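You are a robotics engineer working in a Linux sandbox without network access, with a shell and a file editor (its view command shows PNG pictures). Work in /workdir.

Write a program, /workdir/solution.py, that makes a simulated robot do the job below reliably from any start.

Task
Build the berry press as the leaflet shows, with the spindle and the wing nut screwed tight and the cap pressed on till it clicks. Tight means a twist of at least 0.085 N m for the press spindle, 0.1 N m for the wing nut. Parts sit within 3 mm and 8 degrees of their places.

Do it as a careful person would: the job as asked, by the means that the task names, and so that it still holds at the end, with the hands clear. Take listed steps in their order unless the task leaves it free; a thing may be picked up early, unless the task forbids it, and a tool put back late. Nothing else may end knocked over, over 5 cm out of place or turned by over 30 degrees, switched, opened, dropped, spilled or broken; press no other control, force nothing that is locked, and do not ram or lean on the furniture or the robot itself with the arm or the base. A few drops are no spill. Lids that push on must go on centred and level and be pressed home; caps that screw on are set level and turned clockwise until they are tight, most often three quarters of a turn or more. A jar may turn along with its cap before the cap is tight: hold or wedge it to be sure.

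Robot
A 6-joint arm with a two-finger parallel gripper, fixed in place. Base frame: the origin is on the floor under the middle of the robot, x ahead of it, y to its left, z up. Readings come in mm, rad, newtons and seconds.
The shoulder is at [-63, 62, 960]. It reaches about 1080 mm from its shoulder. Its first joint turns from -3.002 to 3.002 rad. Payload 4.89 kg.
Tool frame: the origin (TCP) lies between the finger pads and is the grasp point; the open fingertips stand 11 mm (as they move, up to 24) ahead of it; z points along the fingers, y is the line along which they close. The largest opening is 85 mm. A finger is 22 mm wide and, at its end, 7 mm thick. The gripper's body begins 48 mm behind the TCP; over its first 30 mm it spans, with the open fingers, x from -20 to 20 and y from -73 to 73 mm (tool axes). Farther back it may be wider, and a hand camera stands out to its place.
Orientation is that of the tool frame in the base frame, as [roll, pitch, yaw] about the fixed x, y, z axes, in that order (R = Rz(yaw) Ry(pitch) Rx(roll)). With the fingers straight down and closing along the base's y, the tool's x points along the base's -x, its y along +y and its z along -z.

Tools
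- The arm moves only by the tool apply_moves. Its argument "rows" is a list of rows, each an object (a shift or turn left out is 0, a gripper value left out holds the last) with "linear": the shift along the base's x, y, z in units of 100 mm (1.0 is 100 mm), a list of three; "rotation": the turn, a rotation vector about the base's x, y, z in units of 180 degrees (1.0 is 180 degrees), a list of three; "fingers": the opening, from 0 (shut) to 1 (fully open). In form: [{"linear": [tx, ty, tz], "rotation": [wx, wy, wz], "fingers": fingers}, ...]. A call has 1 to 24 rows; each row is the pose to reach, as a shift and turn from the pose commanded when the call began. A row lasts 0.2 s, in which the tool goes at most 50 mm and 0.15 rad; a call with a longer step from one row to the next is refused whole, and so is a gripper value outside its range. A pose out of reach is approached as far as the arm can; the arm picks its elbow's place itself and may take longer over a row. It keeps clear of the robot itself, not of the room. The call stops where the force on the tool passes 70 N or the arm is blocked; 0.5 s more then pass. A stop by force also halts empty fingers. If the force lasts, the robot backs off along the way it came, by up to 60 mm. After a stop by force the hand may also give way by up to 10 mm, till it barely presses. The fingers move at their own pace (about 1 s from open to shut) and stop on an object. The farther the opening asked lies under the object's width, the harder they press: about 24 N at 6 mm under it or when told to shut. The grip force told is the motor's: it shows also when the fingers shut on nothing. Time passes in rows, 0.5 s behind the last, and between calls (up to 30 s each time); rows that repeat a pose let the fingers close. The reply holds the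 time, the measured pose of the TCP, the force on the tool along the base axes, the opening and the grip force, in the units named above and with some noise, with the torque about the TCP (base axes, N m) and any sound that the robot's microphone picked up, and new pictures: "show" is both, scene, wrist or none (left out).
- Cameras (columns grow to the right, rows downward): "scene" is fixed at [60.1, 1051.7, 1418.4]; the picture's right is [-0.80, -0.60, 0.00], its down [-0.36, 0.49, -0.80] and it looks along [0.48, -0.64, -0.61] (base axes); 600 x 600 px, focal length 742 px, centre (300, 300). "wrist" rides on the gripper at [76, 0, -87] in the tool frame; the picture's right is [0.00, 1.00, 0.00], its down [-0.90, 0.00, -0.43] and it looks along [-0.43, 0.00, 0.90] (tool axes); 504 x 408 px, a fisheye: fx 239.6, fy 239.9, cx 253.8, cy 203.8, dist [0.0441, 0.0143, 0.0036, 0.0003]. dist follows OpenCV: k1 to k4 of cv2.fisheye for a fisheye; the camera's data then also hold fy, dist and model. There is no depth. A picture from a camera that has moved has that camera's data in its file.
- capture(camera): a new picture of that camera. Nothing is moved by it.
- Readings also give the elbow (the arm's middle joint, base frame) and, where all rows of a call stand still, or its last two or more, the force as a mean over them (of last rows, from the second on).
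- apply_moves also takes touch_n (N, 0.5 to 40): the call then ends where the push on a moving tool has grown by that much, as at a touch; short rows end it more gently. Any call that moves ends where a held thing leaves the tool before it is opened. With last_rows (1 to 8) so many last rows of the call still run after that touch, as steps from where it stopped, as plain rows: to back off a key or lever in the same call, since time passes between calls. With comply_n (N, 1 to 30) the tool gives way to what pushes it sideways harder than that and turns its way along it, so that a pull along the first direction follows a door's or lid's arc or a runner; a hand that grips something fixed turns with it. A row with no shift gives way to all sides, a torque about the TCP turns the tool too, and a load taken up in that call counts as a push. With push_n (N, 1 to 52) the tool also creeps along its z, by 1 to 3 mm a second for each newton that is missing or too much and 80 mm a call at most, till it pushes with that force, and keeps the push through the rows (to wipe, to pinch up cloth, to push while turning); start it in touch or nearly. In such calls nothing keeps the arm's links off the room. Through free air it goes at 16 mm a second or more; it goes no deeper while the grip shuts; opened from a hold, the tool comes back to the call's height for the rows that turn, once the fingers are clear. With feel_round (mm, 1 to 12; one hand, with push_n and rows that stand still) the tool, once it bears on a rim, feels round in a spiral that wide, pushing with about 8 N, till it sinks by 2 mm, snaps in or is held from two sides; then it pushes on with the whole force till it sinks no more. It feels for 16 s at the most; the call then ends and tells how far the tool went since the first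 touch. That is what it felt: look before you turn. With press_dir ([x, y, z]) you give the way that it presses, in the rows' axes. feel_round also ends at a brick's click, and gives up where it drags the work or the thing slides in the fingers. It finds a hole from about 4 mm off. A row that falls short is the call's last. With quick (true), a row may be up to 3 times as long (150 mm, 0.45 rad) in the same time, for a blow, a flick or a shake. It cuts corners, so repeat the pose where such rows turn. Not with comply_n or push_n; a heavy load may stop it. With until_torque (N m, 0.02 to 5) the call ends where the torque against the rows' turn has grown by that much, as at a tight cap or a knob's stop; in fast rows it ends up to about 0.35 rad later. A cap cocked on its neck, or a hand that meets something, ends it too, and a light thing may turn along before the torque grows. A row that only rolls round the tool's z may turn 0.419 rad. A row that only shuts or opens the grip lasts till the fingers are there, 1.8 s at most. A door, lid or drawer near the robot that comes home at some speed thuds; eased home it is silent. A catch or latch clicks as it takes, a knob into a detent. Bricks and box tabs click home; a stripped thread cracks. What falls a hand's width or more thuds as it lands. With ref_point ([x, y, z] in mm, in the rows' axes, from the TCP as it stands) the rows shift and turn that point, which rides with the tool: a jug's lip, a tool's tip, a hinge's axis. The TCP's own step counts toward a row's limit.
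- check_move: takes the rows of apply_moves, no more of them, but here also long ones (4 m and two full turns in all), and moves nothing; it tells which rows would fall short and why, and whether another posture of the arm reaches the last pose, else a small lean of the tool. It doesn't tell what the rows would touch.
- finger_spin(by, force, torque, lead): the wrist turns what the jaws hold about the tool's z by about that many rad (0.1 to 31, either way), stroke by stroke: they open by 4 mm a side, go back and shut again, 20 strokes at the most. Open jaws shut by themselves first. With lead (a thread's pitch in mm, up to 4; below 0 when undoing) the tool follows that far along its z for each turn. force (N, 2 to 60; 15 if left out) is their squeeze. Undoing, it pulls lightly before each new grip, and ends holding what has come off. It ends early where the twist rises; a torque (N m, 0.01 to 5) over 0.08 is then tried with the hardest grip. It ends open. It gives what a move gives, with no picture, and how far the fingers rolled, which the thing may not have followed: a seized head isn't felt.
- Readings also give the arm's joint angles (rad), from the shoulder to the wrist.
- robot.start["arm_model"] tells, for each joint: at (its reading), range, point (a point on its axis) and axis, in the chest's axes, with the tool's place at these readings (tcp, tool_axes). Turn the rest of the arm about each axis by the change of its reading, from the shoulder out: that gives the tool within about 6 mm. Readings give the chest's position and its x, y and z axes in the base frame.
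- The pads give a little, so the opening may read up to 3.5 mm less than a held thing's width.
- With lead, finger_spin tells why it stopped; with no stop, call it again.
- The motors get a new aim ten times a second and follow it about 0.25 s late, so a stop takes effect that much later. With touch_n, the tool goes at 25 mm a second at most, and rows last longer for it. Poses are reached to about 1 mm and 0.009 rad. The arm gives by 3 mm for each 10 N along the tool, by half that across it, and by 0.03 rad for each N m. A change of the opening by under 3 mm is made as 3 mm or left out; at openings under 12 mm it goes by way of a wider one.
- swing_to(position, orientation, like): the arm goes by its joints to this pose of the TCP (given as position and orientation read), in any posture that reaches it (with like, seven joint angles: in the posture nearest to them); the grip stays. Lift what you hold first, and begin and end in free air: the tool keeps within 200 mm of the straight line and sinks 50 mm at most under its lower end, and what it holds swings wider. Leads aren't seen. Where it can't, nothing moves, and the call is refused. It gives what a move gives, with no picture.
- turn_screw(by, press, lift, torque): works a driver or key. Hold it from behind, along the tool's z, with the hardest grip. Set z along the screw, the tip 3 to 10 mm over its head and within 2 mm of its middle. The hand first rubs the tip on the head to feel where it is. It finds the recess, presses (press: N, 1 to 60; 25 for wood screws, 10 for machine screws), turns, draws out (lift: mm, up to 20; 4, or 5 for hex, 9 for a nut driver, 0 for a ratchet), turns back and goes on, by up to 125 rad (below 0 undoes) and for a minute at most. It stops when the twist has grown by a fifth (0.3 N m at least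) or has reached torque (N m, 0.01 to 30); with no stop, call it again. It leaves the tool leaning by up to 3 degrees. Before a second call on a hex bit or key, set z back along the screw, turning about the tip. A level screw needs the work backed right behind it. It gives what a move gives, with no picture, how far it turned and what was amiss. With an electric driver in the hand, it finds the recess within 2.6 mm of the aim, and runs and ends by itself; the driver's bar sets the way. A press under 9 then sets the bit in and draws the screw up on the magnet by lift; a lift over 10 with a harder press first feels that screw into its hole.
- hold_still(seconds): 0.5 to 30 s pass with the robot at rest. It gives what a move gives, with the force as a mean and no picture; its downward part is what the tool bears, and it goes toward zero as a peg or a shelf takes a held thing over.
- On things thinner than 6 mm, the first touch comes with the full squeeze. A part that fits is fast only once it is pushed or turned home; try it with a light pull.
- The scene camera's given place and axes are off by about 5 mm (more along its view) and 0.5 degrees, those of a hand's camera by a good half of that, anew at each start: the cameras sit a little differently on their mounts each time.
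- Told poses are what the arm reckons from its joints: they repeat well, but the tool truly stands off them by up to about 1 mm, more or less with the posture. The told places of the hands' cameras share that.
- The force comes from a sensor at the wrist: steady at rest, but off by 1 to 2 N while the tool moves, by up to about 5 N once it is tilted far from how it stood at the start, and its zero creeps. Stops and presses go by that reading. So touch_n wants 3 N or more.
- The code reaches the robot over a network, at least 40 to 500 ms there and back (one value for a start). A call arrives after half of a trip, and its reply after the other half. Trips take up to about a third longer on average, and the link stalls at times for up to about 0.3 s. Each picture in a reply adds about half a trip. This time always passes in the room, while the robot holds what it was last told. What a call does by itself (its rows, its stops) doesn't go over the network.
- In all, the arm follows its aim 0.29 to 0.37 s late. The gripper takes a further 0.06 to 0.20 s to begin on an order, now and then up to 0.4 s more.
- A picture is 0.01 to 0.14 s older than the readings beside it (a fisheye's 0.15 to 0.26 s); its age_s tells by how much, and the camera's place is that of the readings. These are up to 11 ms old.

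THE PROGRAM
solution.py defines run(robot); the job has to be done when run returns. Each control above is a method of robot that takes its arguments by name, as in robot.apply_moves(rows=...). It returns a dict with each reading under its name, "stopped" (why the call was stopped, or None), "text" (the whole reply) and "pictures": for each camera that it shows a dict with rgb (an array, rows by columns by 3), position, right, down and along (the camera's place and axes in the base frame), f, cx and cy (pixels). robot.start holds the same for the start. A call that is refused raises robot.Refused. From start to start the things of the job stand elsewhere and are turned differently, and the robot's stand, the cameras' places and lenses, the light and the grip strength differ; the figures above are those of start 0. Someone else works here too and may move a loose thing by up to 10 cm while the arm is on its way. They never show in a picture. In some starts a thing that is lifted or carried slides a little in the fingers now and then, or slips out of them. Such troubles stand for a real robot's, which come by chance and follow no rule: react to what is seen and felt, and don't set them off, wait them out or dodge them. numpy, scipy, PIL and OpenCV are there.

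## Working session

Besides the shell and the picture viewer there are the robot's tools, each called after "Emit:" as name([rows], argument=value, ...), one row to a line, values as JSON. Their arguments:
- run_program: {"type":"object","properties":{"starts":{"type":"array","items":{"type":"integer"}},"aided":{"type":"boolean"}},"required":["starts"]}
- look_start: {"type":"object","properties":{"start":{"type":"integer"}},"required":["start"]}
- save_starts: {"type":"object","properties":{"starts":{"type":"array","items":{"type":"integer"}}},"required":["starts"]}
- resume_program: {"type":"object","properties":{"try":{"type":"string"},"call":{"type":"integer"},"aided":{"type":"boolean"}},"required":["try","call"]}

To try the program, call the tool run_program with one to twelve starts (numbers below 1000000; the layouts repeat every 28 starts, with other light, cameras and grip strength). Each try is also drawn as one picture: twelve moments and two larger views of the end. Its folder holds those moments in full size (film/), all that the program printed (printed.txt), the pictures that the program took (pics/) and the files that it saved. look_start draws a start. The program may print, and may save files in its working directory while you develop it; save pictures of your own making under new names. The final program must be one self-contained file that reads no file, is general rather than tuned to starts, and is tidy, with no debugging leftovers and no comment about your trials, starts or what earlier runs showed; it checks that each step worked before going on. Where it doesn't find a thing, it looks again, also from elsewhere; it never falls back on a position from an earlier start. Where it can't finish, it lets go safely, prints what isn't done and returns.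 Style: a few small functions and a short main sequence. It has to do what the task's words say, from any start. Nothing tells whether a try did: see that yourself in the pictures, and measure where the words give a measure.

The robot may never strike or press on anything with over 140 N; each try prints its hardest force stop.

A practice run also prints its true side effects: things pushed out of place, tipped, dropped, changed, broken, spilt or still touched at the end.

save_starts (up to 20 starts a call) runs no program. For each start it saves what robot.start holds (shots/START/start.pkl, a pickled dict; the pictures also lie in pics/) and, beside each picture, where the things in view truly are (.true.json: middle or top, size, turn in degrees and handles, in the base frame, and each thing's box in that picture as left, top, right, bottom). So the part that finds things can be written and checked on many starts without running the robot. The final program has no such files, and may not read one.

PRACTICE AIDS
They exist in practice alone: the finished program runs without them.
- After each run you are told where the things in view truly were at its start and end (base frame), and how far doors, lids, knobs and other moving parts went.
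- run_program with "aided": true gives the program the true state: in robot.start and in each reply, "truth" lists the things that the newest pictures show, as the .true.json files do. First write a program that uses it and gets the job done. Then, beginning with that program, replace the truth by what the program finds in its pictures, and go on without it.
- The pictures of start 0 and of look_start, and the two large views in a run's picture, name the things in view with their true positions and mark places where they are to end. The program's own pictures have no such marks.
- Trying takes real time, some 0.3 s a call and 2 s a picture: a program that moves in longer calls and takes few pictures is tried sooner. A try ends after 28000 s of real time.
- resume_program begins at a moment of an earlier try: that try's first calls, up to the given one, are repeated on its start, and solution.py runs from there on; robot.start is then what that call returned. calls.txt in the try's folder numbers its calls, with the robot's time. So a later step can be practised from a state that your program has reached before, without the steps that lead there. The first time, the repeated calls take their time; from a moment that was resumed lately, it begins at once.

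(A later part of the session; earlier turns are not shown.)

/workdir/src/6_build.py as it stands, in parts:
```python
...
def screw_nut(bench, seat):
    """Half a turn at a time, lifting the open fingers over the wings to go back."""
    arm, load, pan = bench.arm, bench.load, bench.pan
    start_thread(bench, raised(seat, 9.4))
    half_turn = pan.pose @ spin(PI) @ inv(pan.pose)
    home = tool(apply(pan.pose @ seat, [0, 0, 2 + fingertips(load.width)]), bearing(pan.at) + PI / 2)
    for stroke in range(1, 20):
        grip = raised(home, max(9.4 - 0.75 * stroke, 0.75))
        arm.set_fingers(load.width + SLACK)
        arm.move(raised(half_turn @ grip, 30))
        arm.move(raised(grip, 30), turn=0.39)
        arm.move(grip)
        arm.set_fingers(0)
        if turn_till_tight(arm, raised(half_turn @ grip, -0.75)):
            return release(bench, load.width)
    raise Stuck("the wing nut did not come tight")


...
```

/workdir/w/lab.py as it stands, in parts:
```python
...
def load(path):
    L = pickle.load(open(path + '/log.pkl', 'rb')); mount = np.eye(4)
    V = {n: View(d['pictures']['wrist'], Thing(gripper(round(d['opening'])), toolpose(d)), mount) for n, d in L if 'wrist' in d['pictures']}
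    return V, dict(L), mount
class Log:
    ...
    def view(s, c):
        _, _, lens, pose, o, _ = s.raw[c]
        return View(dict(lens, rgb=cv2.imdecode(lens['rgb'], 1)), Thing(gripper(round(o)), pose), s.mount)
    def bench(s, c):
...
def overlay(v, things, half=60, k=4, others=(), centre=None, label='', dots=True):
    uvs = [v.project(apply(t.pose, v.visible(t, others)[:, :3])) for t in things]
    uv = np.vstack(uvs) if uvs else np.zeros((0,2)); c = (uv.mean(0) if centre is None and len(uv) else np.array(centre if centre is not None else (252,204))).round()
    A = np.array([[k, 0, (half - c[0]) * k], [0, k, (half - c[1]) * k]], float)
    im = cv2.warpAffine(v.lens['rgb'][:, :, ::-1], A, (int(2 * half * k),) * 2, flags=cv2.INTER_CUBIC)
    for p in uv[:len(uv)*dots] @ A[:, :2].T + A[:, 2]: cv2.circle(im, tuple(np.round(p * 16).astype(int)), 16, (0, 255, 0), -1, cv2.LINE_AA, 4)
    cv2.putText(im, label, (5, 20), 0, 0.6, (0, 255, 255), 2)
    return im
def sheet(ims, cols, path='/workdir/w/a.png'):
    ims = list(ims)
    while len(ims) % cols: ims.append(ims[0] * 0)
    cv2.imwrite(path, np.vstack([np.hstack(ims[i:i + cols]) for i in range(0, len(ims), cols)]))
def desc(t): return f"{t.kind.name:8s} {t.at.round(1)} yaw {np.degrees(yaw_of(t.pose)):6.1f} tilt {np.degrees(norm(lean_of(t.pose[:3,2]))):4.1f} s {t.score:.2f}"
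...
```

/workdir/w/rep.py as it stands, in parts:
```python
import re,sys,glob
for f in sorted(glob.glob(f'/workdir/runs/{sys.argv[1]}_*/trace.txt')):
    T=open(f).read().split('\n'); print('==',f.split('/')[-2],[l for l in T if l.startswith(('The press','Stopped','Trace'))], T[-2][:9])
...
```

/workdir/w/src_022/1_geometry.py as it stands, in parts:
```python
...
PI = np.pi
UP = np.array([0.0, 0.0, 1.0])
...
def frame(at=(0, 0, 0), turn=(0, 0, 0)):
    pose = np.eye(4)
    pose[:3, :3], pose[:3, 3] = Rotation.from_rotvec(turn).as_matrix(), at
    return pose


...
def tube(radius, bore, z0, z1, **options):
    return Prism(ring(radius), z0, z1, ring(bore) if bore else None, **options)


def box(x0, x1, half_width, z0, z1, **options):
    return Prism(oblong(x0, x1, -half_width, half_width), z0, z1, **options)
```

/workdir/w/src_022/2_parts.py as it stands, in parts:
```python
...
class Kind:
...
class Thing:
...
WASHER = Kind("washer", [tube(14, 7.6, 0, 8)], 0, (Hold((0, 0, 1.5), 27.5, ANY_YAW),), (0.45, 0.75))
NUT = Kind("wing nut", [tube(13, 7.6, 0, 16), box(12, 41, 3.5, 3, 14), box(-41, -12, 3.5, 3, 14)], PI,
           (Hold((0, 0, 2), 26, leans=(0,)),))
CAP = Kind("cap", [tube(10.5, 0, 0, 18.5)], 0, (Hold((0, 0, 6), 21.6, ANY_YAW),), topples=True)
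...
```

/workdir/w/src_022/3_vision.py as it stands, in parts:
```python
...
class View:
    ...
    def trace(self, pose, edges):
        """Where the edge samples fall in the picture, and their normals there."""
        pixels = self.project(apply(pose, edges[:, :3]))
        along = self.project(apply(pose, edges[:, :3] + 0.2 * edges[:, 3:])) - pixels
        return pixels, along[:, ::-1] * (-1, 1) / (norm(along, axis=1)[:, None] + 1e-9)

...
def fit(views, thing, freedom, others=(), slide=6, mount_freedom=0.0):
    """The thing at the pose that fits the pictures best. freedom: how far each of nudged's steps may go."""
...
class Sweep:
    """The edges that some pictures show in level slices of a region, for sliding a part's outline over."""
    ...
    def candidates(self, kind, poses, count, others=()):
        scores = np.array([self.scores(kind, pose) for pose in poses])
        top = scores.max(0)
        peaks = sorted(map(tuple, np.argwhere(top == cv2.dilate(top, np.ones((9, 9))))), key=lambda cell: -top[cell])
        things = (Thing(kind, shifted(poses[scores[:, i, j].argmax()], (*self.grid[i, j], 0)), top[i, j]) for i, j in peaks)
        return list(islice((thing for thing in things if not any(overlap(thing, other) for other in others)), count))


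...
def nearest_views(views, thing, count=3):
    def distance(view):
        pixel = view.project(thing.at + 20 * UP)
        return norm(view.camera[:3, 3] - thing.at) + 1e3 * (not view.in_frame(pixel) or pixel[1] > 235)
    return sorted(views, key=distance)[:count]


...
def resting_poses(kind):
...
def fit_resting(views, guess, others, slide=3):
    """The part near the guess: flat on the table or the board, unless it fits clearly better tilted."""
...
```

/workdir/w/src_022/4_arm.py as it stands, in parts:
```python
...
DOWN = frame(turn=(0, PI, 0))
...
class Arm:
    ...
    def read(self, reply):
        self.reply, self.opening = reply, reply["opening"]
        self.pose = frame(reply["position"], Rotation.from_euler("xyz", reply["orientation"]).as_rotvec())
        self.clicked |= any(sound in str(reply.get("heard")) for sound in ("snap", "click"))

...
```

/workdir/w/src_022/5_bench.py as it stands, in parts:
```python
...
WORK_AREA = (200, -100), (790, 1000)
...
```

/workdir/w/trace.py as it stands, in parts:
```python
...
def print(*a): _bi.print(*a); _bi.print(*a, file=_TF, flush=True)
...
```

```bash
cd /workdir; ls shots/24/pics; python3 - <<'E'
import json,glob
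for f in glob.glob('shots/24/pics/*.true.json'):
    d=json.load(open(f)); print(f, type(d))
    for t in (d if isinstance(d,list) else d.items()): print('  ',str(t)[:260])
E
cat > w/t1.py <<'E'
from lab import *
import glob,os
def nutk(z0,z1): return Kind("wing nut", [tube(13, 7.6, 0, 16), box(12, 41, 3.5, z0, z1), box(-41, -12, 3.5, z0, z1)], PI)
for r in sorted(glob.glob('/workdir/runs/023_*')):
    L=Log(os.path.basename(r))
    import re
    cs=[int(m.group(1)) for m in re.finditer(r'c(\d+)\] measure True [\d.]+ wing nut', open(r+'/trace.txt').read())]
    c=cs[0]; i=L.ids.index(c); vs=[L.view(k) for k in L.ids[i-1:i+2]]
    b=L.bench(L.ids[i+1]); nut=[t for t in b.loose if t.kind is NUT][0]
    out=[]
    for z0,z1 in ((0,8),(0,10),(1,12),(2,13),(3,14),(4,15),(6,16),(8,16)):
        out.append(fit(vs,Thing(nutk(z0,z1),nut.pose),(3,3,1,1,1,3),(),2).score)
    print(r[-8:], desc(nut), np.array(out))
E
cd w; python3 t1.py
```

```text
000_scene.json
000_scene.png
000_scene.true.json
000_wrist.json
000_wrist.png
000_wrist.true.json
shots/24/pics/000_wrist.true.json <class 'dict'>
   ('time_s', 0.0)
   ('things', [{'name': 'iron press pan', 'centre': [472.0, 541.0, 769.0], 'size': [148.0, 168.0, 39.0], 'yaw': -173.0, 'tilt': 0, 'foot_top_z': [750.0, 789.0], 'box': [413, 50, 497, 147]}, {'name': 'oak stave', 'centre': [375.0, 850.0, 785.0], 'size': [22.0, 17.
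shots/24/pics/000_scene.true.json <class 'dict'>
   ('time_s', 0.0)
   ('things', [{'name': 'iron press pan', 'centre': [472.0, 541.0, 769.0], 'size': [148.0, 168.0, 39.0], 'yaw': -173.0, 'tilt': 0, 'foot_top_z': [750.0, 789.0], 'box': [253, 317, 343, 402]}, {'name': 'oak stave', 'centre': [375.0, 850.0, 785.0], 'size': [22.0, 17
_start29 wing nut [461.8 178.7 741.3] yaw  150.8 tilt  9.1 s 1.00 [0.43 0.46 0.45 0.47 0.49 0.51 0.48 0.48]
_start33 wing nut [388.6  67.6 750. ] yaw   78.6 tilt  0.0 s 1.00 [0.43 0.41 0.43 0.47 0.5  0.51 0.48 0.47]
_start34 wing nut [480.8 235.6 749.9] yaw   89.8 tilt  0.0 s 1.00 [0.42 0.45 0.42 0.48 0.51 0.53 0.49 0.47]
_start35 wing nut [332.2 242.4 749.9] yaw   83.7 tilt  0.0 s 1.00 [0.36 0.4  0.41 0.4  0.45 0.48 0.47 0.46]
_start37 wing nut [467.4 175.7 742.4] yaw   62.2 tilt  9.1 s 1.00 [0.39 0.38 0.4  0.45 0.48 0.49 0.46 0.45]
_start40 wing nut [480.2 186.1 750. ] yaw   90.1 tilt  0.0 s 1.00 [0.4  0.4  0.4  0.45 0.49 0.51 0.47 0.46]
_start41 wing nut [383.1 218.  750.1] yaw   35.2 tilt  0.0 s 1.00 [0.38 0.42 0.42 0.47 0.5  0.49 0.47 0.45]
_start42 wing nut [333.1 175.4 740.2] yaw   24.6 tilt  0.0 s 1.00 [0.42 0.41 0.45 0.44 0.48 0.49 0.48 0.47]
_start44 wing nut [464.9 139.9 749.9] yaw   90.1 tilt  0.0 s 1.00 [0.43 0.45 0.45 0.48 0.51 0.53 0.5  0.48]
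_start45 wing nut [566.6  20.6 740.2] yaw  143.4 tilt  0.0 s 1.00 [0.43 0.44 0.45 0.48 0.51 0.52 0.48 0.46]
_start52 wing nut [483.  121.1 739.9] yaw    5.6 tilt  0.0 s 1.00 [0.42 0.48 0.5  0.48 0.45 0.43 0.38 0.37]
_start53 wing nut [338.1 282.4 750.1] yaw    7.0 tilt  0.0 s 1.00 [0.4  0.37 0.4  0.46 0.49 0.49 0.46 0.45]
```

```bash
cd /workdir; python3 - <<'E'
import json,glob,collections
names=collections.Counter()
for s in range(28):
    T=json.load(open(f'shots/{s}/pics/000_scene.true.json'))['things']
    for t in T: names[t['name']]+=1
    print(s, [(t['name'],t['tilt'],t['centre'][2]) for t in T if t['tilt']>2])
print(names)
E
ls runs | awk -F_start '{print $2 % 28}' | sort -n | uniq -c | tr '\n' ' '; for r in runs/*; do if grep -q "press is built" $r/printed.txt 2>/dev/null; then echo -n "$(basename $r) "; fi; done
```

```text
0 []
1 []
2 [('pressing plate', 10, 779.0)]
3 [('thrust washer', 29, 750.0)]
4 [('pressing plate', 9, 778.0)]
5 []
6 []
7 []
8 [('thrust washer', 35, 751.0)]
9 []
10 []
11 [('thrust washer', 45, 753.0)]
12 []
13 []
14 []
15 [('thrust washer', 45, 753.0)]
16 []
17 []
18 []
19 [('thrust washer', 37, 752.0)]
20 []
21 [('thrust washer', 30, 750.0)]
22 []
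23 [('pressing plate', 8, 778.0)]
24 []
25 [('pressing plate', 8, 778.0)]
26 []
27 []
Counter({'oak stave': 280, 'pressing block': 56, 'iron press pan': 28, 'steel hoop': 28, 'pressing plate': 28, 'thrust washer': 28})
      3 0       2 1       2 2       4 3       2 4       1 5       1 6       1 7       2 8       1 9       2 10       2 11       1 12       1 13       1 14       1 15       1 16       1 17      12 18       1 19       2 20       2 21       6 22       2 23       1 24       1 25       2 26 020_start10 020_start11 020_start19 020_start20 020_start4 021_start15 021_start21 021_start26 021_start3 021_start8 022_start2 022_start22 022_start23 023_start29 023_start33 023_start34 023_start35 023_start37 023_start41 023_start44 023_start45 023_start53 
```

```bash
cd /workdir; head -11 runs/023_start40/trace.txt | cut -c1-200; sed -n '/SITS wing nut/,$p' runs/023_start40/trace.txt | cut -c1-230 | head -24; cat > w/t1.py <<'E'
from lab import *
L=Log('023_start40')
for c in range(452,482):
    if c in L.calls:
        e=L.calls[c]; y=e[4]; print(c, e[2], e[3], y['time'], y['position'], 'o', y['opening'], 'g', y['grip_force'], y['stopped'], y.get('heard'))
    else: print(c,'view')
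E
cd w; python3 t1.py
```

```text
[  64.5 c34] stock board [574.2 470.6 740. ] yaw -0.0 tilt 0.0 s 0.45 | pan [614.4 471.  749.8] yaw -90.0 tilt 0.0 s 0.50 mount [ 1.  -0.5  1.5] [0.2 0.3 0. ]
[  64.5 c34]    staves 0.31 0.30 0.30 0.26 0.26 0.25 0.25 0.24 0.24 0.22
[  64.5 c34]    hoop [442.5 482.8 749.9] yaw 85.7 tilt 0.0 s 0.51
[  64.5 c34]    spindle [659.8 330.8 750.1] yaw 0.0 tilt 0.0 s 0.45
[  64.5 c34]    plate [654.6 210.8 749.7] yaw 180.0 tilt 0.0 s 0.68
[  64.5 c34]    block [479.5 305.9 749.8] yaw 89.9 tilt 0.0 s 0.43
[  64.5 c34]    block [550.1 306.  749.9] yaw 90.9 tilt 0.0 s 0.41
[  64.5 c34]    wing nut [480.  185.7 749.9] yaw 91.2 tilt 0.0 s 0.43
[  64.5 c34]    cap [510.8  84.  739.8] yaw -0.0 tilt 0.0 s 0.67
[  64.5 c34]    washer [703.9  81.8 739.8] yaw -0.0 tilt 0.0 s 0.45
[ 104.7 c39] measure True 0.36 stave [534.3 801.  749.9] yaw -180.0 tilt 0.0 s 0.36 d[ 0.3 -0.2  0.1] r[0.  0.  0.4] [0.29, 0.37]
[1061.9 c452]   SITS wing nut True d[ 0.2 -0.1  2.1] r[-0.3  0.3  0.5] s 0.36
[1069.3 c456] measure False 0.35 cap [510.8  84.  739.8] yaw -0.0 tilt 0.0 s 0.67 d[0. 0. 0.] r[0. 0. 0.] [0.64, 0.02]
[1085.2 c466] measure True 0.69 cap [466.   37.5 739.8] yaw -0.0 tilt 0.0 s 0.69 d[ 0.1  0.1 -0.1] r[0. 0. 0.] [0.63, 0.67]
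[1085.2 c466]   grip w 21.6 yaw -0 lean 0 gap 7.1 | yaw 30 lean 0 gap 8.2 |
[1088.5 c468]   stayed cap True d[0. 0. 0.] r[0. 0. 0.] s 0.65
[1091.2 c469]   feel 0.1  [ 0.1 -0.2] F [0.2, -1.0, 0.5] o 35.6
[1096.2 c472]    call apply_moves {} stopped: stopped in row 8: the held thing left the tool; the commanded pose is now the measured one heard: None [522.6, 204.3, 853.4] F [0.2, -1.3, 0.1] T [0.2, 0.01, 0.01] o 0.0 []
Trying again: the cap slipped out of the fingers.
[1097.6 c473]    call apply_moves {} stopped: None heard: thud, thud [522.7, 204.5, 853.3] F [0.4, -0.9, -0.4] T [0.13, 0.04, 0.01] o 14.0 []
[1104.3 c478] measure False 0.01 cap [522.5 204.1 750. ] yaw 11.6 tilt 0.0 s 1.00 d[0. 0. 0.] r[ 0.  0. -0.] []
[1120.5 c488] measure True 0.11 cap [429.8 271.7 740.9] yaw 0.6 tilt 89.7 s 0.29 d[-9.6 -9.9  7.9] r[-90.2   0.3  -0.1] [0.3, 0.22]
[1120.5 c488]   grip w 21.6 yaw 0 lean 0 gap -2.9 | yaw 108 lean 0 gap 6.7 |
[1124.7 c490]   stayed cap True d[ 0. -0. -0.] r[ 0.2 -0.   0. ] s 0.20
[1127.0 c491]   feel 13.5 touch [0.5 0.1] F [0.1, -1.5, 1.2] o 36.0
Trying again: the fingers missed the cap.
[1136.6 c498] measure True 0.09 cap [429.6 271.9 740.5] yaw 0.1 tilt 89.4 s 0.27 d[-0.4  0.2  0.1] r[ 0.2  0.3 -0.7] [0.3, 0.19]
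[1136.6 c498]   grip w 21.6 yaw 1 lean 0 gap -3.2 | yaw 108 lean 0 gap 6.8 |
[1140.8 c500]   stayed cap True d[ 0.  -0.4 -0.3] r[-0.1 -0.  -0. ] s 0.20
[1143.1 c501]   feel 13.8 touch [0.3 0.1] F [-0.4, -1.3, 1.9] o 36.0
Trying again: the fingers missed the cap.
[1152.5 c508] measure True 0.08 cap [429.5 271.6 741.9] yaw -0.8 tilt 90.7 s 0.26 d[ 1.4 -0.2  0.1] r[-0.4 -1.3 -0.4] [0.26, 0.22]
[1152.5 c508]   grip w 21.6 yaw 0 lean 0 gap -2.0 | yaw 108 lean 0 gap 6.8 |
[1156.4 c510]   stayed cap True d[0.  0.1 0.4] r[-0. -0.  0.] s 0.20
[1158.8 c511]   feel 12.5 touch [-0.   0.3] F [-0.1, -1.0, 1.0] o 35.6
452 view
453 apply_moves {} 1066.7 [535.8, 126.4, 823.0] o 85.2 g 0.0 None None
454 view
455 apply_moves {} 1069.3 [525.5, 37.4, 823.0] o 85.2 g 0.1 None None
456 view
457 apply_moves {} 1072.2 [484.0, 3.4, 965.2] o 85.2 g 0.1 None None
458 view
459 apply_moves {} 1075.0 [585.7, 80.0, 964.8] o 85.2 g 0.1 None None
460 view
461 apply_moves {} 1077.8 [485.4, 155.5, 965.1] o 85.2 g 0.1 None None
462 view
463 apply_moves {} 1082.6 [496.5, 76.5, 823.6] o 85.2 g 0.0 None None
464 view
465 apply_moves {} 1085.2 [474.9, -11.2, 823.5] o 85.2 g 0.0 None None
466 view
467 apply_moves {} 1088.5 [465.8, 37.4, 793.5] o 35.6 g 0.1 None None
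468 view
469 apply_moves {'touch_n': 4} 1091.2 [466.1, 37.3, 769.5] o 35.6 g 0.0 None None
470 apply_moves {} 1092.6 [466.1, 37.3, 769.6] o 21.6 g 27.1 None None
471 apply_moves {} 1094.0 [465.6, 37.5, 789.5] o 21.6 g 26.7 None None
472 apply_moves {} 1096.2 [522.6, 204.3, 853.4] o 0.0 g 21.9 stopped in row 8: the held thing left the tool; the commanded pose is now the measured one None
473 apply_moves {} 1097.6 [522.7, 204.5, 853.3] o 14.0 g 0.0 None thud, thud
474 apply_moves {} 1098.8 [522.7, 204.5, 853.3] o 14.0 g 0.0 None None
475 apply_moves {} 1101.8 [535.6, 251.8, 833.6] o 85.2 g 0.1 None None
476 view
477 apply_moves {} 1104.3 [548.8, 162.1, 833.8] o 85.2 g 0.0 None None
478 view
479 apply_moves {} 1107.3 [497.1, 134.4, 964.5] o 85.2 g 0.0 None None
480 view
481 apply_moves {} 1110.2 [596.8, 209.2, 964.6] o 85.2 g 0.1 None None
```

```bash
cd /workdir; head -11 runs/023_start37/trace.txt | cut -c1-200; sed -n '/SITS washer/,$p' runs/023_start37/trace.txt | cut -c1-200 | grep -v "call " | head -50; grep -h "measure True" runs/023_*/trace.txt | awk '{for(i=1;i<=NF;i++) if($i=="True"){n=$(i+2)}; for(i=1;i<=NF;i++) if($i=="s"){print n, $(i+1)}}' | sort | awk '{a[$1]=a[$1]" "$2} END{for(k in a) print k, a[k]}' | cut -c1-260
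```

```text
[ 130.9 c58] stock board [474.8 568.8 740. ] yaw -0.0 tilt 0.0 s 0.37 | pan [382.8 589.5 749.6] yaw 101.8 tilt 0.0 s 0.50 mount [ 0.5  0.5 -2.7] [ 0.2 -0.4  0.2]
[ 130.9 c58]    staves 0.34 0.34 0.34 0.33 0.32 0.32 0.28 0.27 0.26 0.23
[ 130.9 c58]    hoop [544.5 809.1 750. ] yaw 90.4 tilt 0.0 s 0.49
[ 130.9 c58]    spindle [559.3 429.1 749.9] yaw 0.0 tilt 0.0 s 0.39
[ 130.9 c58]    plate [554.8 309.8 749.8] yaw 0.0 tilt 0.0 s 0.62
[ 130.9 c58]    block [345.  396.5 749.8] yaw 167.4 tilt 0.0 s 0.54
[ 130.9 c58]    block [449.8 404.3 749.8] yaw 90.2 tilt 0.0 s 0.44
[ 130.9 c58]    wing nut [330.1 336.4 745.5] yaw 84.5 tilt 6.5 s 0.33
[ 130.9 c58]    washer [372.4 181.2 740. ] yaw 0.0 tilt 0.0 s 0.64
[ 130.9 c58]    cap [311.8 370.5 742.2] yaw -2.0 tilt 89.1 s 0.36
[ 161.9 c62] measure True 0.44 stave [434.8 899.4 749.8] yaw 179.9 tilt 0.0 s 0.44 d[-0.1 -0.5 -0.1] r[0.  0.  0.5] [0.35, 0.49]
[ 925.5 c373]   SITS washer True d[ 0.  -0.9 -0.2] r[-0.   0.2 -0. ] s 0.52
[ 931.9 c377] measure False 0.16 wing nut [330.1 336.4 745.5] yaw 84.5 tilt 6.5 s 0.33 d[ 0. -0. -0.] r[ 0.  0. -0.] []
[ 947.3 c387] measure False 0.04 wing nut [339.7 315.4 746.1] yaw 70.3 tilt 4.6 s 0.33 d[-0.  0.  0.] r[-0.  0.  0.] []
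[ 962.4 c397] measure False 0.00 wing nut [317.4 426.2 739.4] yaw 74.6 tilt 5.3 s 0.33 d[0. 0. 0.] r[-0. -0.  0.] []
[1008.2 c423] measure True 0.37 wing nut [467.4 175.7 742.4] yaw 62.2 tilt 9.1 s 0.52 d[ 0.1 -0.7 -1.8] r[ 1.1 -0.2  0.1] [0.57, 0.46]
[1008.2 c423]   grip w 26 yaw 62 lean 9 gap 1.9 | yaw 102 lean 0 gap 6.0 |
[1012.9 c425]   stayed wing nut True d[ 0.9  0.9 -0.2] r[0. 0. 0.] s 0.49
[1015.9 c426]   feel 0.2  [-0.1 -0.2] F [-0.3, 0.3, 0.0] o 40.4
[1023.3 c430]   stayed pan True d[-0.5  0.1  0. ] r[0.  0.  0.1] s 0.35
[1028.0 c432]   feel 3.0 touch [0.3 0.2] F [-0.4, 0.3, -0.1] o 26.0
[1179.3 c513]   SITS wing nut True d[0.1 0.5 1. ] r[0.3 0.1 0.2] s 0.37
[1186.5 c517] measure True 0.10 cap [328.6 370.5 742.9] yaw 1.8 tilt 92.0 s 0.24 d[-0.5  0.3 16.7] r[  1.  178.8  -1.9] [0.15, 0.32]
[1186.5 c517]   grip w 21.6 yaw 0 lean 0 gap -1.2 | yaw 124 lean 0 gap 7.0 |
[1190.9 c519]   stayed cap True d[-0.  -0.1 -0.4] r[ 0.2 -0.  -0. ] s 0.21
[1192.4 c520]   feel 31.4 touch [0.3 0.1] F [-0.2, 0.9, 0.1] o 35.6
Trying again: the fingers missed the cap.
[1202.4 c527] measure True 0.12 cap [328.5 370.4 743.4] yaw 1.9 tilt 92.8 s 0.27 d[ 0.5 -0.1  0. ] r[ 0.1 -0.7  0. ] [0.34, 0.18]
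[1202.4 c527]   grip w 21.6 yaw -180 lean 0 gap -0.8 | yaw -56 lean 0 gap 7.1 |
[1210.8 c530]   stayed cap False d[-0.2 -0.  -4.4] r[-0.4  0.   0. ] s 0.15
Trying again: the cap has moved.
[1223.5 c537] measure False 0.13 cap [328.5 370.4 743.4] yaw 1.9 tilt 92.8 s 0.27 d[-0.  0.  0.] r[-0.  0. -0.] []
[1240.9 c547] measure True 0.41 cap [318.  329.1 750.5] yaw 2.3 tilt 90.0 s 0.41 d[-0.1  0.3 18.7] r[ -0.  180.   -0.6] [0.39, 0.41]
[1240.9 c547]   grip w 21.6 yaw 2 lean 50 gap 2.9 | yaw -0 lean 40 gap 3.1 |
[1246.0 c549]   stayed cap True d[ 0.  -0.5 -2.3] r[-0.3 -0.   0. ] s 0.54
[1248.9 c550]   feel -0.5  [-0.  -0.3] F [-0.6, 0.4, -0.6] o 35.6
[1258.8 c554]   feel 2.8 touch [-0.2  0.1] F [-0.5, 1.2, 0.8] o 21.6
[1268.4 c560] measure True 0.69 cap [375.5 318.4 749.9] yaw -0.0 tilt 0.0 s 0.69 d[ 0.3 -0.5  0.1] r[0.1 0.2 0.1] [0.65, 0.66]
[1268.4 c560]   grip w 21.6 yaw 30 lean 0 gap 7.1 | yaw 42 lean 0 gap 8.2 |
[1271.9 c562]   stayed cap True d[-0.1  0.   0. ] r[0. 0. 0.] s 0.60
[1274.8 c563]   feel -0.0  [ 0.2 -0.3] F [-0.6, 1.0, 0.0] o 36.0
[1281.2 c567]   stayed pan True d[-0.3 -0.4  0. ] r[0. 0. 0.] s 0.33
[1285.3 c569]   feel 3.0 touch [0.2 0.1] F [-0.3, 0.8, 0.9] o 22.0
[1293.6 c574]   feel 4.9 touch [ 0. -0.] F [-0.1, 0.8, 0.5] o 0.0
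[1305.7 c581]   SITS cap True d[-0.1 -0.3  0.4] r[ 1.1  1.2 -0. ] s 0.44
The press is built.
[1305.7 c581] cpu 92 views 173
pan  0.31 0.32
spindle  0.35 0.36 0.36 0.37 0.37 0.38 0.38 0.39 0.39 0.39 0.43 0.43
cap  0.24 0.25 0.26 0.27 0.27 0.27 0.27 0.28 0.29 0.41 0.56 0.61 0.62 0.64 0.64 0.64 0.65 0.69 0.69 0.70
washer  0.54 0.55 0.55 0.57 0.58 0.59 0.60 0.61 0.63 0.64 0.67 0.68
block  0.49 0.49 0.49 0.50 0.50 0.51 0.52 0.52 0.54 0.55 0.55 0.56 0.57 0.58 0.58 0.58 0.59 0.59 0.60 0.60 0.62 0.62 0.65 0.65
plate  0.63 0.65 0.65 0.65 0.66 0.66 0.67 0.67 0.68 0.69 0.70 0.70
wing  0.43 0.43 0.43 0.43 0.43 0.43 0.43 0.43 0.44 0.44 0.46 0.47 0.47 0.47 0.47 0.47 0.47 0.47 0.48 0.49 0.50 0.51 0.51 0.52 0.52 0.52
hoop  0.45 0.50 0.51 0.52 0.54 0.54 0.55 0.55 0.56 0.57 0.57 0.58
stave  0.23 0.25 0.26 0.26 0.27 0.27 0.27 0.28 0.28 0.28 0.29 0.29 0.29 0.29 0.29 0.29 0.30 0.30 0.30 0.30 0.30 0.30 0.30 0.30 0.30 0.30 0.31 0.31 0.31 0.31 0.31 0.31 0.31 0.31 0.31 0.31 0.32 0.32 0.32 0.32 0.32 0.32 0.32 0.32 0.32 0.32 0.33 0.33 0.33 0.33 0.3
```

```bash
cd /workdir; cat > w/t1.py <<'E'
from lab import *
L=Log('023_start37')
print(L.ids[:32])
b=L.bench(62); 
th=[t for t in b.loose if t.kind in (NUT,CAP)]
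true=[Thing(NUT,frame((467.4,175.7,742.4),np.radians(62)*UP))]
V=[L.view(c) for c in L.ids if c<=58]
vs=nearest_views(V,th[0],2)+nearest_views(V,true[0],1)
ims=[overlay(v,th+true,half=125,k=2,centre=(252,140)) for v in vs]
ims+=[overlay(L.view(c),[t for t in L.bench(k).loose if t.kind is CAP],half=100,k=2.5) for c,k in ((515,519),(517,519),(547,549))]
sheet(ims,3)
E
cd w; python3 t1.py
```

```text
[2, 4, 6, 8, 10, 12, 14, 16, 18, 20, 22, 25, 27, 29, 31, 33, 36, 38, 40, 42, 44, 46, 48, 50, 52, 54, 56, 58, 60, 62, 64, 69]
```

View /workdir/w/a.png

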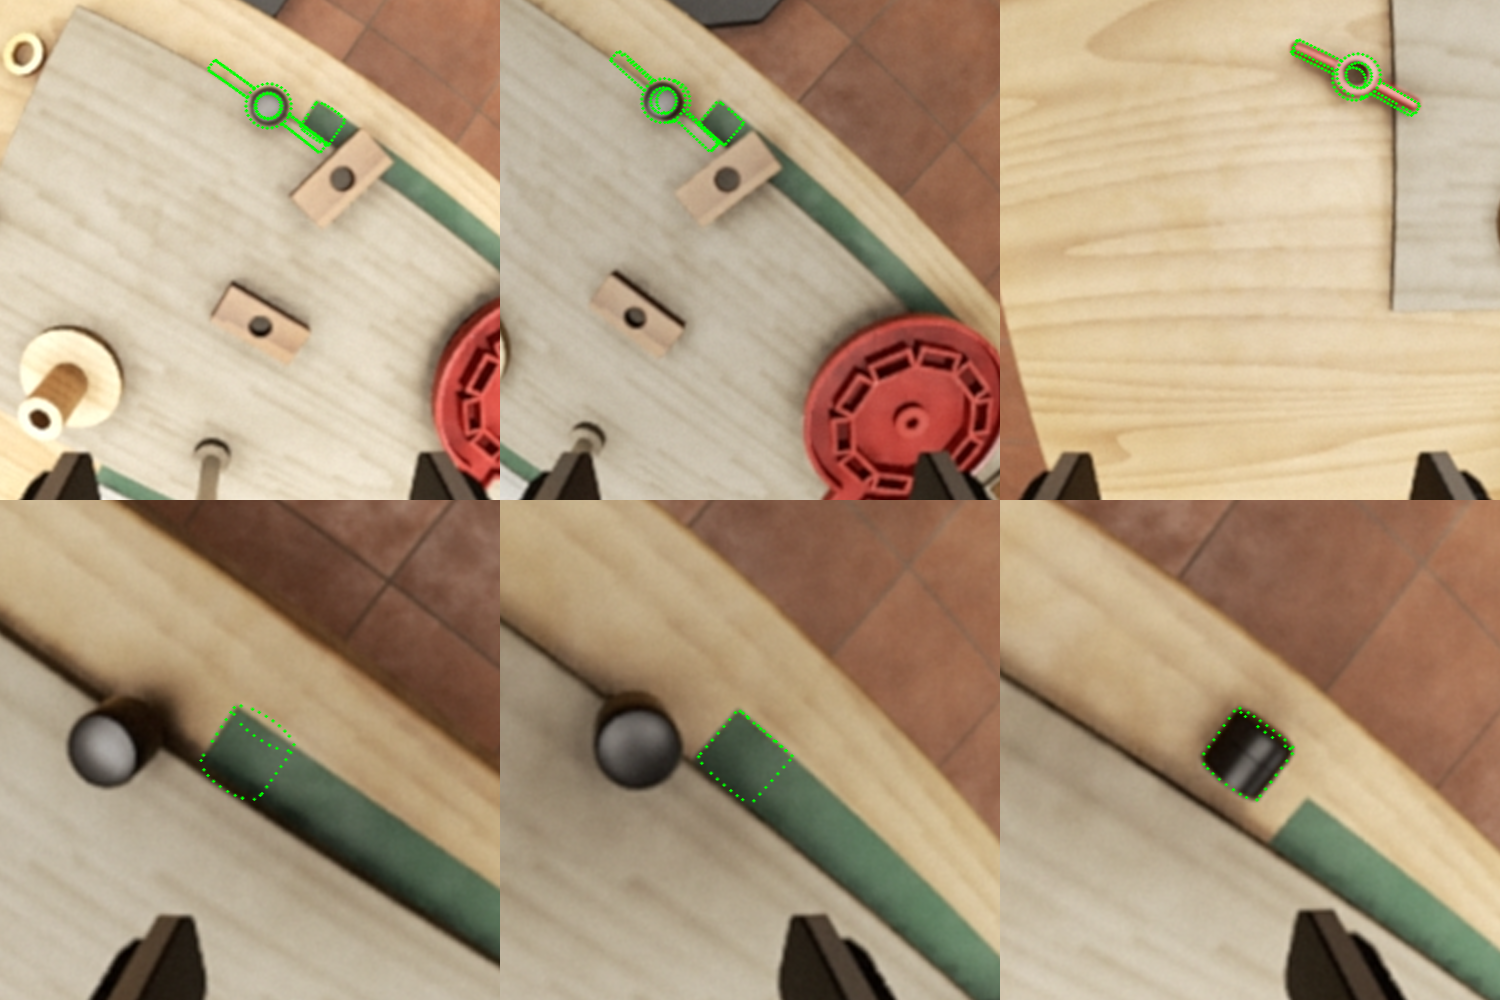

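```bash
cd /workdir; cp -r src w/src_023
cat > w/t1.py <<'E'
from lab import *
L=Log('023_start37')
b=L.bench(62); 
V=[L.view(c) for c in L.ids if c<=58 and not 24<c<34]
sw=Sweep(V,*WORK_AREA)
others=[b.leaflet,b.pan]+[t for t in b.loose if t.kind not in (NUT,CAP,WASHER)]
for kind in (NUT,CAP,WASHER):
  for g in sw.candidates(kind,resting_poses(kind),12,others):
    f=fit_resting(nearest_views(V,g),g,others)
    print(desc(g),'->',desc(f))
E
cd w; time python3 t1.py
```

```text
wing nut [466. 176. 750.] yaw   60.0 tilt  0.0 s 0.50 -> wing nut [466.  174.5 740.1] yaw   62.3 tilt  0.0 s 0.42
wing nut [332. 336. 750.] yaw   82.5 tilt  0.0 s 0.48 -> wing nut [330.1 336.4 745.5] yaw   84.5 tilt  6.5 s 0.33
wing nut [372. 182. 740.] yaw  150.0 tilt  0.0 s 0.35 -> wing nut [373.1 181.2 734.1] yaw  149.8 tilt  4.4 s 0.17
wing nut [320. 432. 740.] yaw   67.5 tilt  0.0 s 0.32 -> wing nut [318.7 429.8 740. ] yaw   75.1 tilt  0.0 s 0.06
wing nut [320. 442. 740.] yaw   67.5 tilt  0.0 s 0.32 -> wing nut [318.1 439.3 740. ] yaw   66.7 tilt  0.0 s 0.06
wing nut [320. 468. 740.] yaw   67.5 tilt  0.0 s 0.31 -> wing nut [317.8 466.9 739.2] yaw   67.1 tilt  3.4 s 0.03
wing nut [318. 770. 740.] yaw   75.0 tilt  0.0 s 0.31 -> wing nut [318.3 771.7 740. ] yaw   73.1 tilt  0.0 s 0.08
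wing nut [320. 524. 740.] yaw  105.0 tilt  0.0 s 0.30 -> wing nut [318.5 526.1 735.3] yaw  101.9 tilt  3.0 s 0.07
wing nut [316. 488. 740.] yaw   90.0 tilt  0.0 s 0.30 -> wing nut [316.1 490.2 740. ] yaw   91.0 tilt  0.0 s 0.03
wing nut [298. 398. 750.] yaw   67.5 tilt  0.0 s 0.28 -> wing nut [297.5 401.4 750. ] yaw   63.9 tilt  0.0 s 0.03
wing nut [298. 410. 750.] yaw   67.5 tilt  0.0 s 0.27 -> wing nut [297.8 412.  750. ] yaw   62.5 tilt  0.0 s 0.02
wing nut [296. 420. 740.] yaw   67.5 tilt  0.0 s 0.27 -> wing nut [297.1 418.5 739.7] yaw   65.1 tilt  7.7 s 0.04
cap      [332. 338. 750.] yaw    0.0 tilt  0.0 s 0.76 -> cap      [332.1 337.5 750. ] yaw    0.0 tilt  0.0 s 0.60
cap      [372. 180. 740.] yaw    0.0 tilt  0.0 s 0.71 -> cap      [373.8 184.4 758.6] yaw   -0.0 tilt  0.0 s 0.33
cap      [466. 174. 750.] yaw    0.0 tilt  0.0 s 0.55 -> cap      [466.4 173.9 768.5] yaw    0.0 tilt  0.0 s 0.24
cap      [312.  374.  755.4] yaw    0.0 tilt 90.0 s 0.54 -> cap      [329.3 370.4 741.2] yaw    0.9 tilt 83.9 s 0.44
cap      [312.  436.  755.4] yaw    0.0 tilt 90.0 s 0.53 -> cap      [320.6 427.2 740. ] yaw    0.0 tilt  0.0 s 0.07
cap      [330.  372.  755.4] yaw  165.0 tilt 90.0 s 0.50 -> cap      [329.3 370.4 741.3] yaw    0.8 tilt 84.0 s 0.44
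cap      [312.  490.  755.4] yaw    0.0 tilt 90.0 s 0.47 -> cap      [329.4 488.3 741.2] yaw    0.6 tilt 82.9 s -0.00
cap      [312.  712.  755.4] yaw    0.0 tilt 90.0 s 0.46 -> cap      [329.3 714.3 743.6] yaw    0.8 tilt 83.0 s 0.04
cap      [312.  702.  755.4] yaw    0.0 tilt 90.0 s 0.46 -> cap      [329.2 701.  742.4] yaw   -0.3 tilt 82.8 s 0.05
cap      [312.  764.  755.4] yaw    0.0 tilt 90.0 s 0.43 -> cap      [311.5 767.8 743.4] yaw   -2.1 tilt 93.0 s 0.27
cap      [216.  104.  755.4] yaw   90.0 tilt 90.0 s 0.42 -> cap      [220.7 114.5 750. ] yaw    0.0 tilt  0.0 s 0.05
cap      [330.  464.  755.4] yaw  165.0 tilt 90.0 s 0.41 -> cap      [329.3 461.5 741.3] yaw   -0.0 tilt 82.9 s 0.08
washer   [372. 182. 740.] yaw    0.0 tilt  0.0 s 0.75 -> washer   [372.4 181.2 740. ] yaw    0.0 tilt  0.0 s 0.64
washer   [332. 338. 750.] yaw    0.0 tilt  0.0 s 0.64 -> washer   [334.2 337.7 750. ] yaw   -0.2 tilt  0.0 s 0.34
washer   [466. 174. 750.] yaw    0.0 tilt  0.0 s 0.58 -> washer   [466.7 176.4 748.7] yaw    0.9 tilt 21.1 s 0.42
washer   [316. 374. 746.] yaw   90.0 tilt 43.0 s 0.27 -> washer   [323.2 373.8 743.3] yaw  -89.4 tilt 54.4 s 0.24
washer   [288. -60. 746.] yaw   90.0 tilt 43.0 s 0.20 -> washer   [290.4 -66.5 743.4] yaw   -0.2 tilt 57.7 s 0.10
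washer   [234. 108. 740.] yaw    0.0 tilt  0.0 s 0.20 -> washer   [234.1 108.5 745.5] yaw   90.4 tilt 24.6 s 0.07
washer   [452. 152. 746.] yaw   45.0 tilt 43.0 s 0.20 -> washer   [451.7 153.7 744.1] yaw   45.5 tilt 42.7 s 0.05
washer   [322. 438. 746.] yaw  -90.0 tilt 43.0 s 0.19 -> washer   [322.6 434.8 741.1] yaw  -90.0 tilt 52.1 s 0.11
washer   [318. 764. 746.] yaw   90.0 tilt 43.0 s 0.19 -> washer   [322.4 765.  738.6] yaw  -91.6 tilt 52.0 s 0.18
washer   [458. 216. 746.] yaw  -90.0 tilt 43.0 s 0.19 -> washer   [456.6 214.7 744.2] yaw  -90.3 tilt 21.5 s 0.07
washer   [296. 382. 746.] yaw    0.0 tilt 43.0 s 0.19 -> washer   [296.3 384.4 745.8] yaw  -89.5 tilt 47.2 s 0.04
washer   [480. 202. 746.] yaw -135.0 tilt 43.0 s 0.18 -> washer   [479.4 197.4 749.4] yaw -129.8 tilt 50.9 s 0.09
real	0m16.419s
user	0m16.901s
sys	0m0.537s
```

```bash
cd /workdir; cat w/sub.py; cat w/faults.py; cat w/cap.py; cat w/mock.py; cat w/inv.py; cat mk.sh
```

```text
def sub(path, *pairs):
    s=open(path).read()
    for a,b in pairs:
        assert s.count(a)>=1, a
        s=s.replace(a,b)
    open(path,'w').write(s)
_lu0, _seen = line_up, []
def line_up(bench, seat, period):
    name = bench.load.kind.name; _seen.append(name); n = _seen.count(name)
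    if (name, n) in (('stave', 5), ('block', 2)):
        bench.pan.pose = shifted(bench.pan.pose, (20, -60, 0) if n == 5 else (-30, 25, 0)); _p('FAULT pan shifted False')
    if (name, n) == ('spindle', 2):
        seat = seat @ frame((5, 0, 0)); _p('FAULT spindle aside False')
    goal = _lu0(bench, seat, period)
    if n == 1 or (name, n) == ('stave', 8): raise Trouble('FAULT ' + name)
    return goal
def _run(robot):
    bench = Bench(robot); bench.take_stock()
    for _ in range(3):
        try:
            fetch(bench, CAP, frame(154.7 * UP)); put_back(bench); bench.close_views(bench.loose[-1]); return
        except Trouble as t: _p(t); bench.back_off()
import glob, json, pickle, sys, time
exec(''.join(open(f).read() for f in sorted(glob.glob('/workdir/src/[0-9]*.py'))))
np.set_printoptions(precision=1, suppress=True, linewidth=170)
NAMES={'stave':STAVE,'hoop':HOOP,'spindle':SPINDLE,'plate':PLATE,'block':BLOCK,'washer':WASHER,'nut':NUT,'cap':CAP}
def truth(s):
    T={}
    for f in glob.glob(f'/workdir/shots/{s}/pics/*.true.json'):
        d=json.load(open(f)); d=d['things'] if isinstance(d,dict) else d
        for t in d: T[t['name'],tuple(np.round(np.array(t['centre'])/5))]=t
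    return list(T.values())
def stretch(pose):
    wrist = pose[:3, 3] - 242 * pose[:3, 2]; side = spin(bearing(wrist))[:3, 1]; out = np.cross(pose[:3, 2], side)
    return norm(wrist - 99.7 * out / norm(out) - 133.3 * side - SHOULDER), abs(np.arctan2(out @ pose[:3, 1], -out @ pose[:3, 0]))
class Mock:
    class Refused(Exception): pass
    def __init__(s,start):
        s.start=start; s.pose=frame(start['position'],Rotation.from_euler('xyz',start['orientation']).as_rotvec()); s.o=85; s.t=0; s.width=0; s.worst=(0,); s.roll=0; s.calls=0; s.n=0; s.gap=(99,)
    def reply(s,**k):
        s.calls+=1
        return dict(dict(position=s.pose[:3,3].copy(),orientation=Rotation.from_matrix(s.pose[:3,:3]).as_euler('xyz'),opening=s.o,stopped=None,torque=[0,0,0.3*(s.calls%2)*(1 if s.calls%4==1 else -1)],time=s.t),**k)
    def apply_moves(s,rows,**k):
        assert 1<=len(rows)<=24; p0=prev=s.pose
        for r in rows:
            p=frame(p0[:3,3]+100*np.array(r.get('linear',[0,0,0])),PI*np.array(r.get('rotation',[0,0,0])))@frame(-p0[:3,3])@p0
            d=inv(prev)@p; w=turn_of(d); assert norm(d[:3,3])<50 and (norm(w)<0.15 or (norm(w[:2])<1e-3 and norm(w)<0.419)),(d[:3,3],w); prev=p
            st,ro=stretch(p); s.worst=max(s.worst,(round(st),s.what,tuple(p[:3,3].round()))); s.roll=max(s.roll,ro)
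            if 'fingers' in r: assert 0<=r['fingers']<=1; s.o=r['fingers']*85 or s.width
            if s.check: s.gap=min(s.gap,(round(s.bench.gaps(p,s.o,30).min(),1),s.what))
        s.pose=prev; s.t+=0.2*len(rows)+0.8
        if 'until_torque' in k:
            s.n+=1
            if s.n==12: return s.reply(stopped='torque')
        return s.reply(heard='snap' if 'push_n' in k else None)
    def finger_spin(s,**k): s.t+=110; return s.reply(stopped='torque')
def go(s):
    robot=Mock(pickle.load(open(f'/workdir/shots/{s}/start.pkl','rb'))); robot.what='stock'; robot.check=False; grips=[]
    def stock(b):
        robot.bench=b
        for t in truth(s):
            yaw=np.radians(t['yaw']); c=t['centre']; z=t['foot_top_z'][0]
            if 'pan' in t['name']: b.pan=Thing(PAN,frame((*c[:2],750),yaw*UP)@frame((0,10,0)))
            for n,k in NAMES.items():
                if n in t['name'] and not (n=='spindle' and 'cap' in t['name']): b.loose.append(Thing(k,frame((*c[:2],max(z,740)),yaw*UP)))
        st=np.array([t.at for t in b.loose if t.kind is STAVE]); b.board=Thing(BOARD,frame((st[:,0].max()+41,st[:,1].max()-331,740))); b.leaflet=Thing(LEAFLET,b.board.pose@frame((148,0,0)))
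        for k,n in [i for g in KIT for i in g.items()]:
            while sum(t.kind is k for t in b.loose)<n: b.loose.append(Thing(k,frame({SPINDLE:(st[:,0].max()+125,st[:,1].max()-470,750)}.get(k,(400+90*len(b.loose)%270,-90,740)))))
        cap=[t for t in b.loose if t.kind is CAP][0]; cap.pose=b.board.pose@frame((-40,-420,0),s*UP)@frame(turn=(0,s%3*PI/2,0)); cap.pose=raised(cap.pose,740-cap.points[:,2].min())
    Bench.take_stock=stock; Arm.view=lambda a: setattr(robot,'t',robot.t+0.8)
    def measure(b,t): robot.what=t.kind.name; b.close_views(t); return True
    Bench.measure=measure; Bench.has_stayed=lambda *a: True
    G=globals(); G['measure_load']=lambda l,v: l.pose
    def sits(b,part,seat): b.close_views(Thing(part.kind,b.pan.pose@seat)); return True
    G['sits_at']=sits
    def cg(b,part,seat):
        r=CG(b,part,seat); robot.width=r[2]; grips.append(f"{part.kind.name[:2]}{r[2]:.0f}/{np.degrees(norm(lean_of(-r[0][:3,2]))):.0f}/{b.gaps(r[0],r[2]+SLACK,10,part).min():.0f}"); return r
    G['choose_grip']=cg
    def tr(b,*a):
        robot.check=True; TR(b,*a); robot.check=False
    Bench.travel=tr
    t0=time.time(); run(robot); print(s,'t',round(robot.t),'calls',robot.calls,'cpu',round(time.time()-t0),'stretch',robot.worst,'roll',round(robot.roll,2),'gap',robot.gap,'\n   ',' '.join(grips))
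CG,TR=choose_grip,Bench.travel
for s in sys.argv[1:]: go(int(s))
exec(open('/workdir/w/lab.py').read())
def survey_of(s):
    if '_' in s:
        L=Log(s); V=[L.view(c) for c in L.ids[:11]]; b=L.bench(L.ids[17]); return V,b.pan.pose
    V,L,mount=load(f'runs/016_start{s}'); mount[:],pan=pickle.load(open(f'w/cal{s}.pkl','rb')); return [V[f's{k}'] for k in range(11)],pan
for s in sys.argv[1:]:
    V,pan=survey_of(s); sw=Sweep(V,*WORK_AREA); b=Bench.__new__(Bench); b.find_board(sw)
    b.pan=Thing(PAN,pan); b.loose=[]; print(s,desc(b.board))
    for g in KIT:
        t0=time.time(); kind,n=list(g.items())[0]
        c=b.search(sw,g); b.loose+=c
        if kind is CAP: b.loose=b.loose[:-2]; c=c+b.search(sw,{CAP:3})+b.search(sw,{WASHER:3})
        if kind in (NUT,CAP,WASHER) or c[-1].score<0.22: print('   ',round(time.time()-t0,1),' '.join((f'{x.kind.name} {x.at[0]:.0f},{x.at[1]:.0f},{x.at[2]:.0f}/{np.degrees(norm(lean_of(x.pose[:3,2]))):.0f}:' if n<10 else '')+f'{x.score:.2f}' for x in c))
#!/bin/bash
cd /workdir; cat src/[0-9]*.py > solution.py; [ "$1" = final ] || cat w/trace.py $1 >> solution.py; python3 -m pyflakes solution.py 2>/dev/null; python3 -c "import ast;ast.parse(open('/workdir/solution.py').read())"; wc -l solution.py
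```

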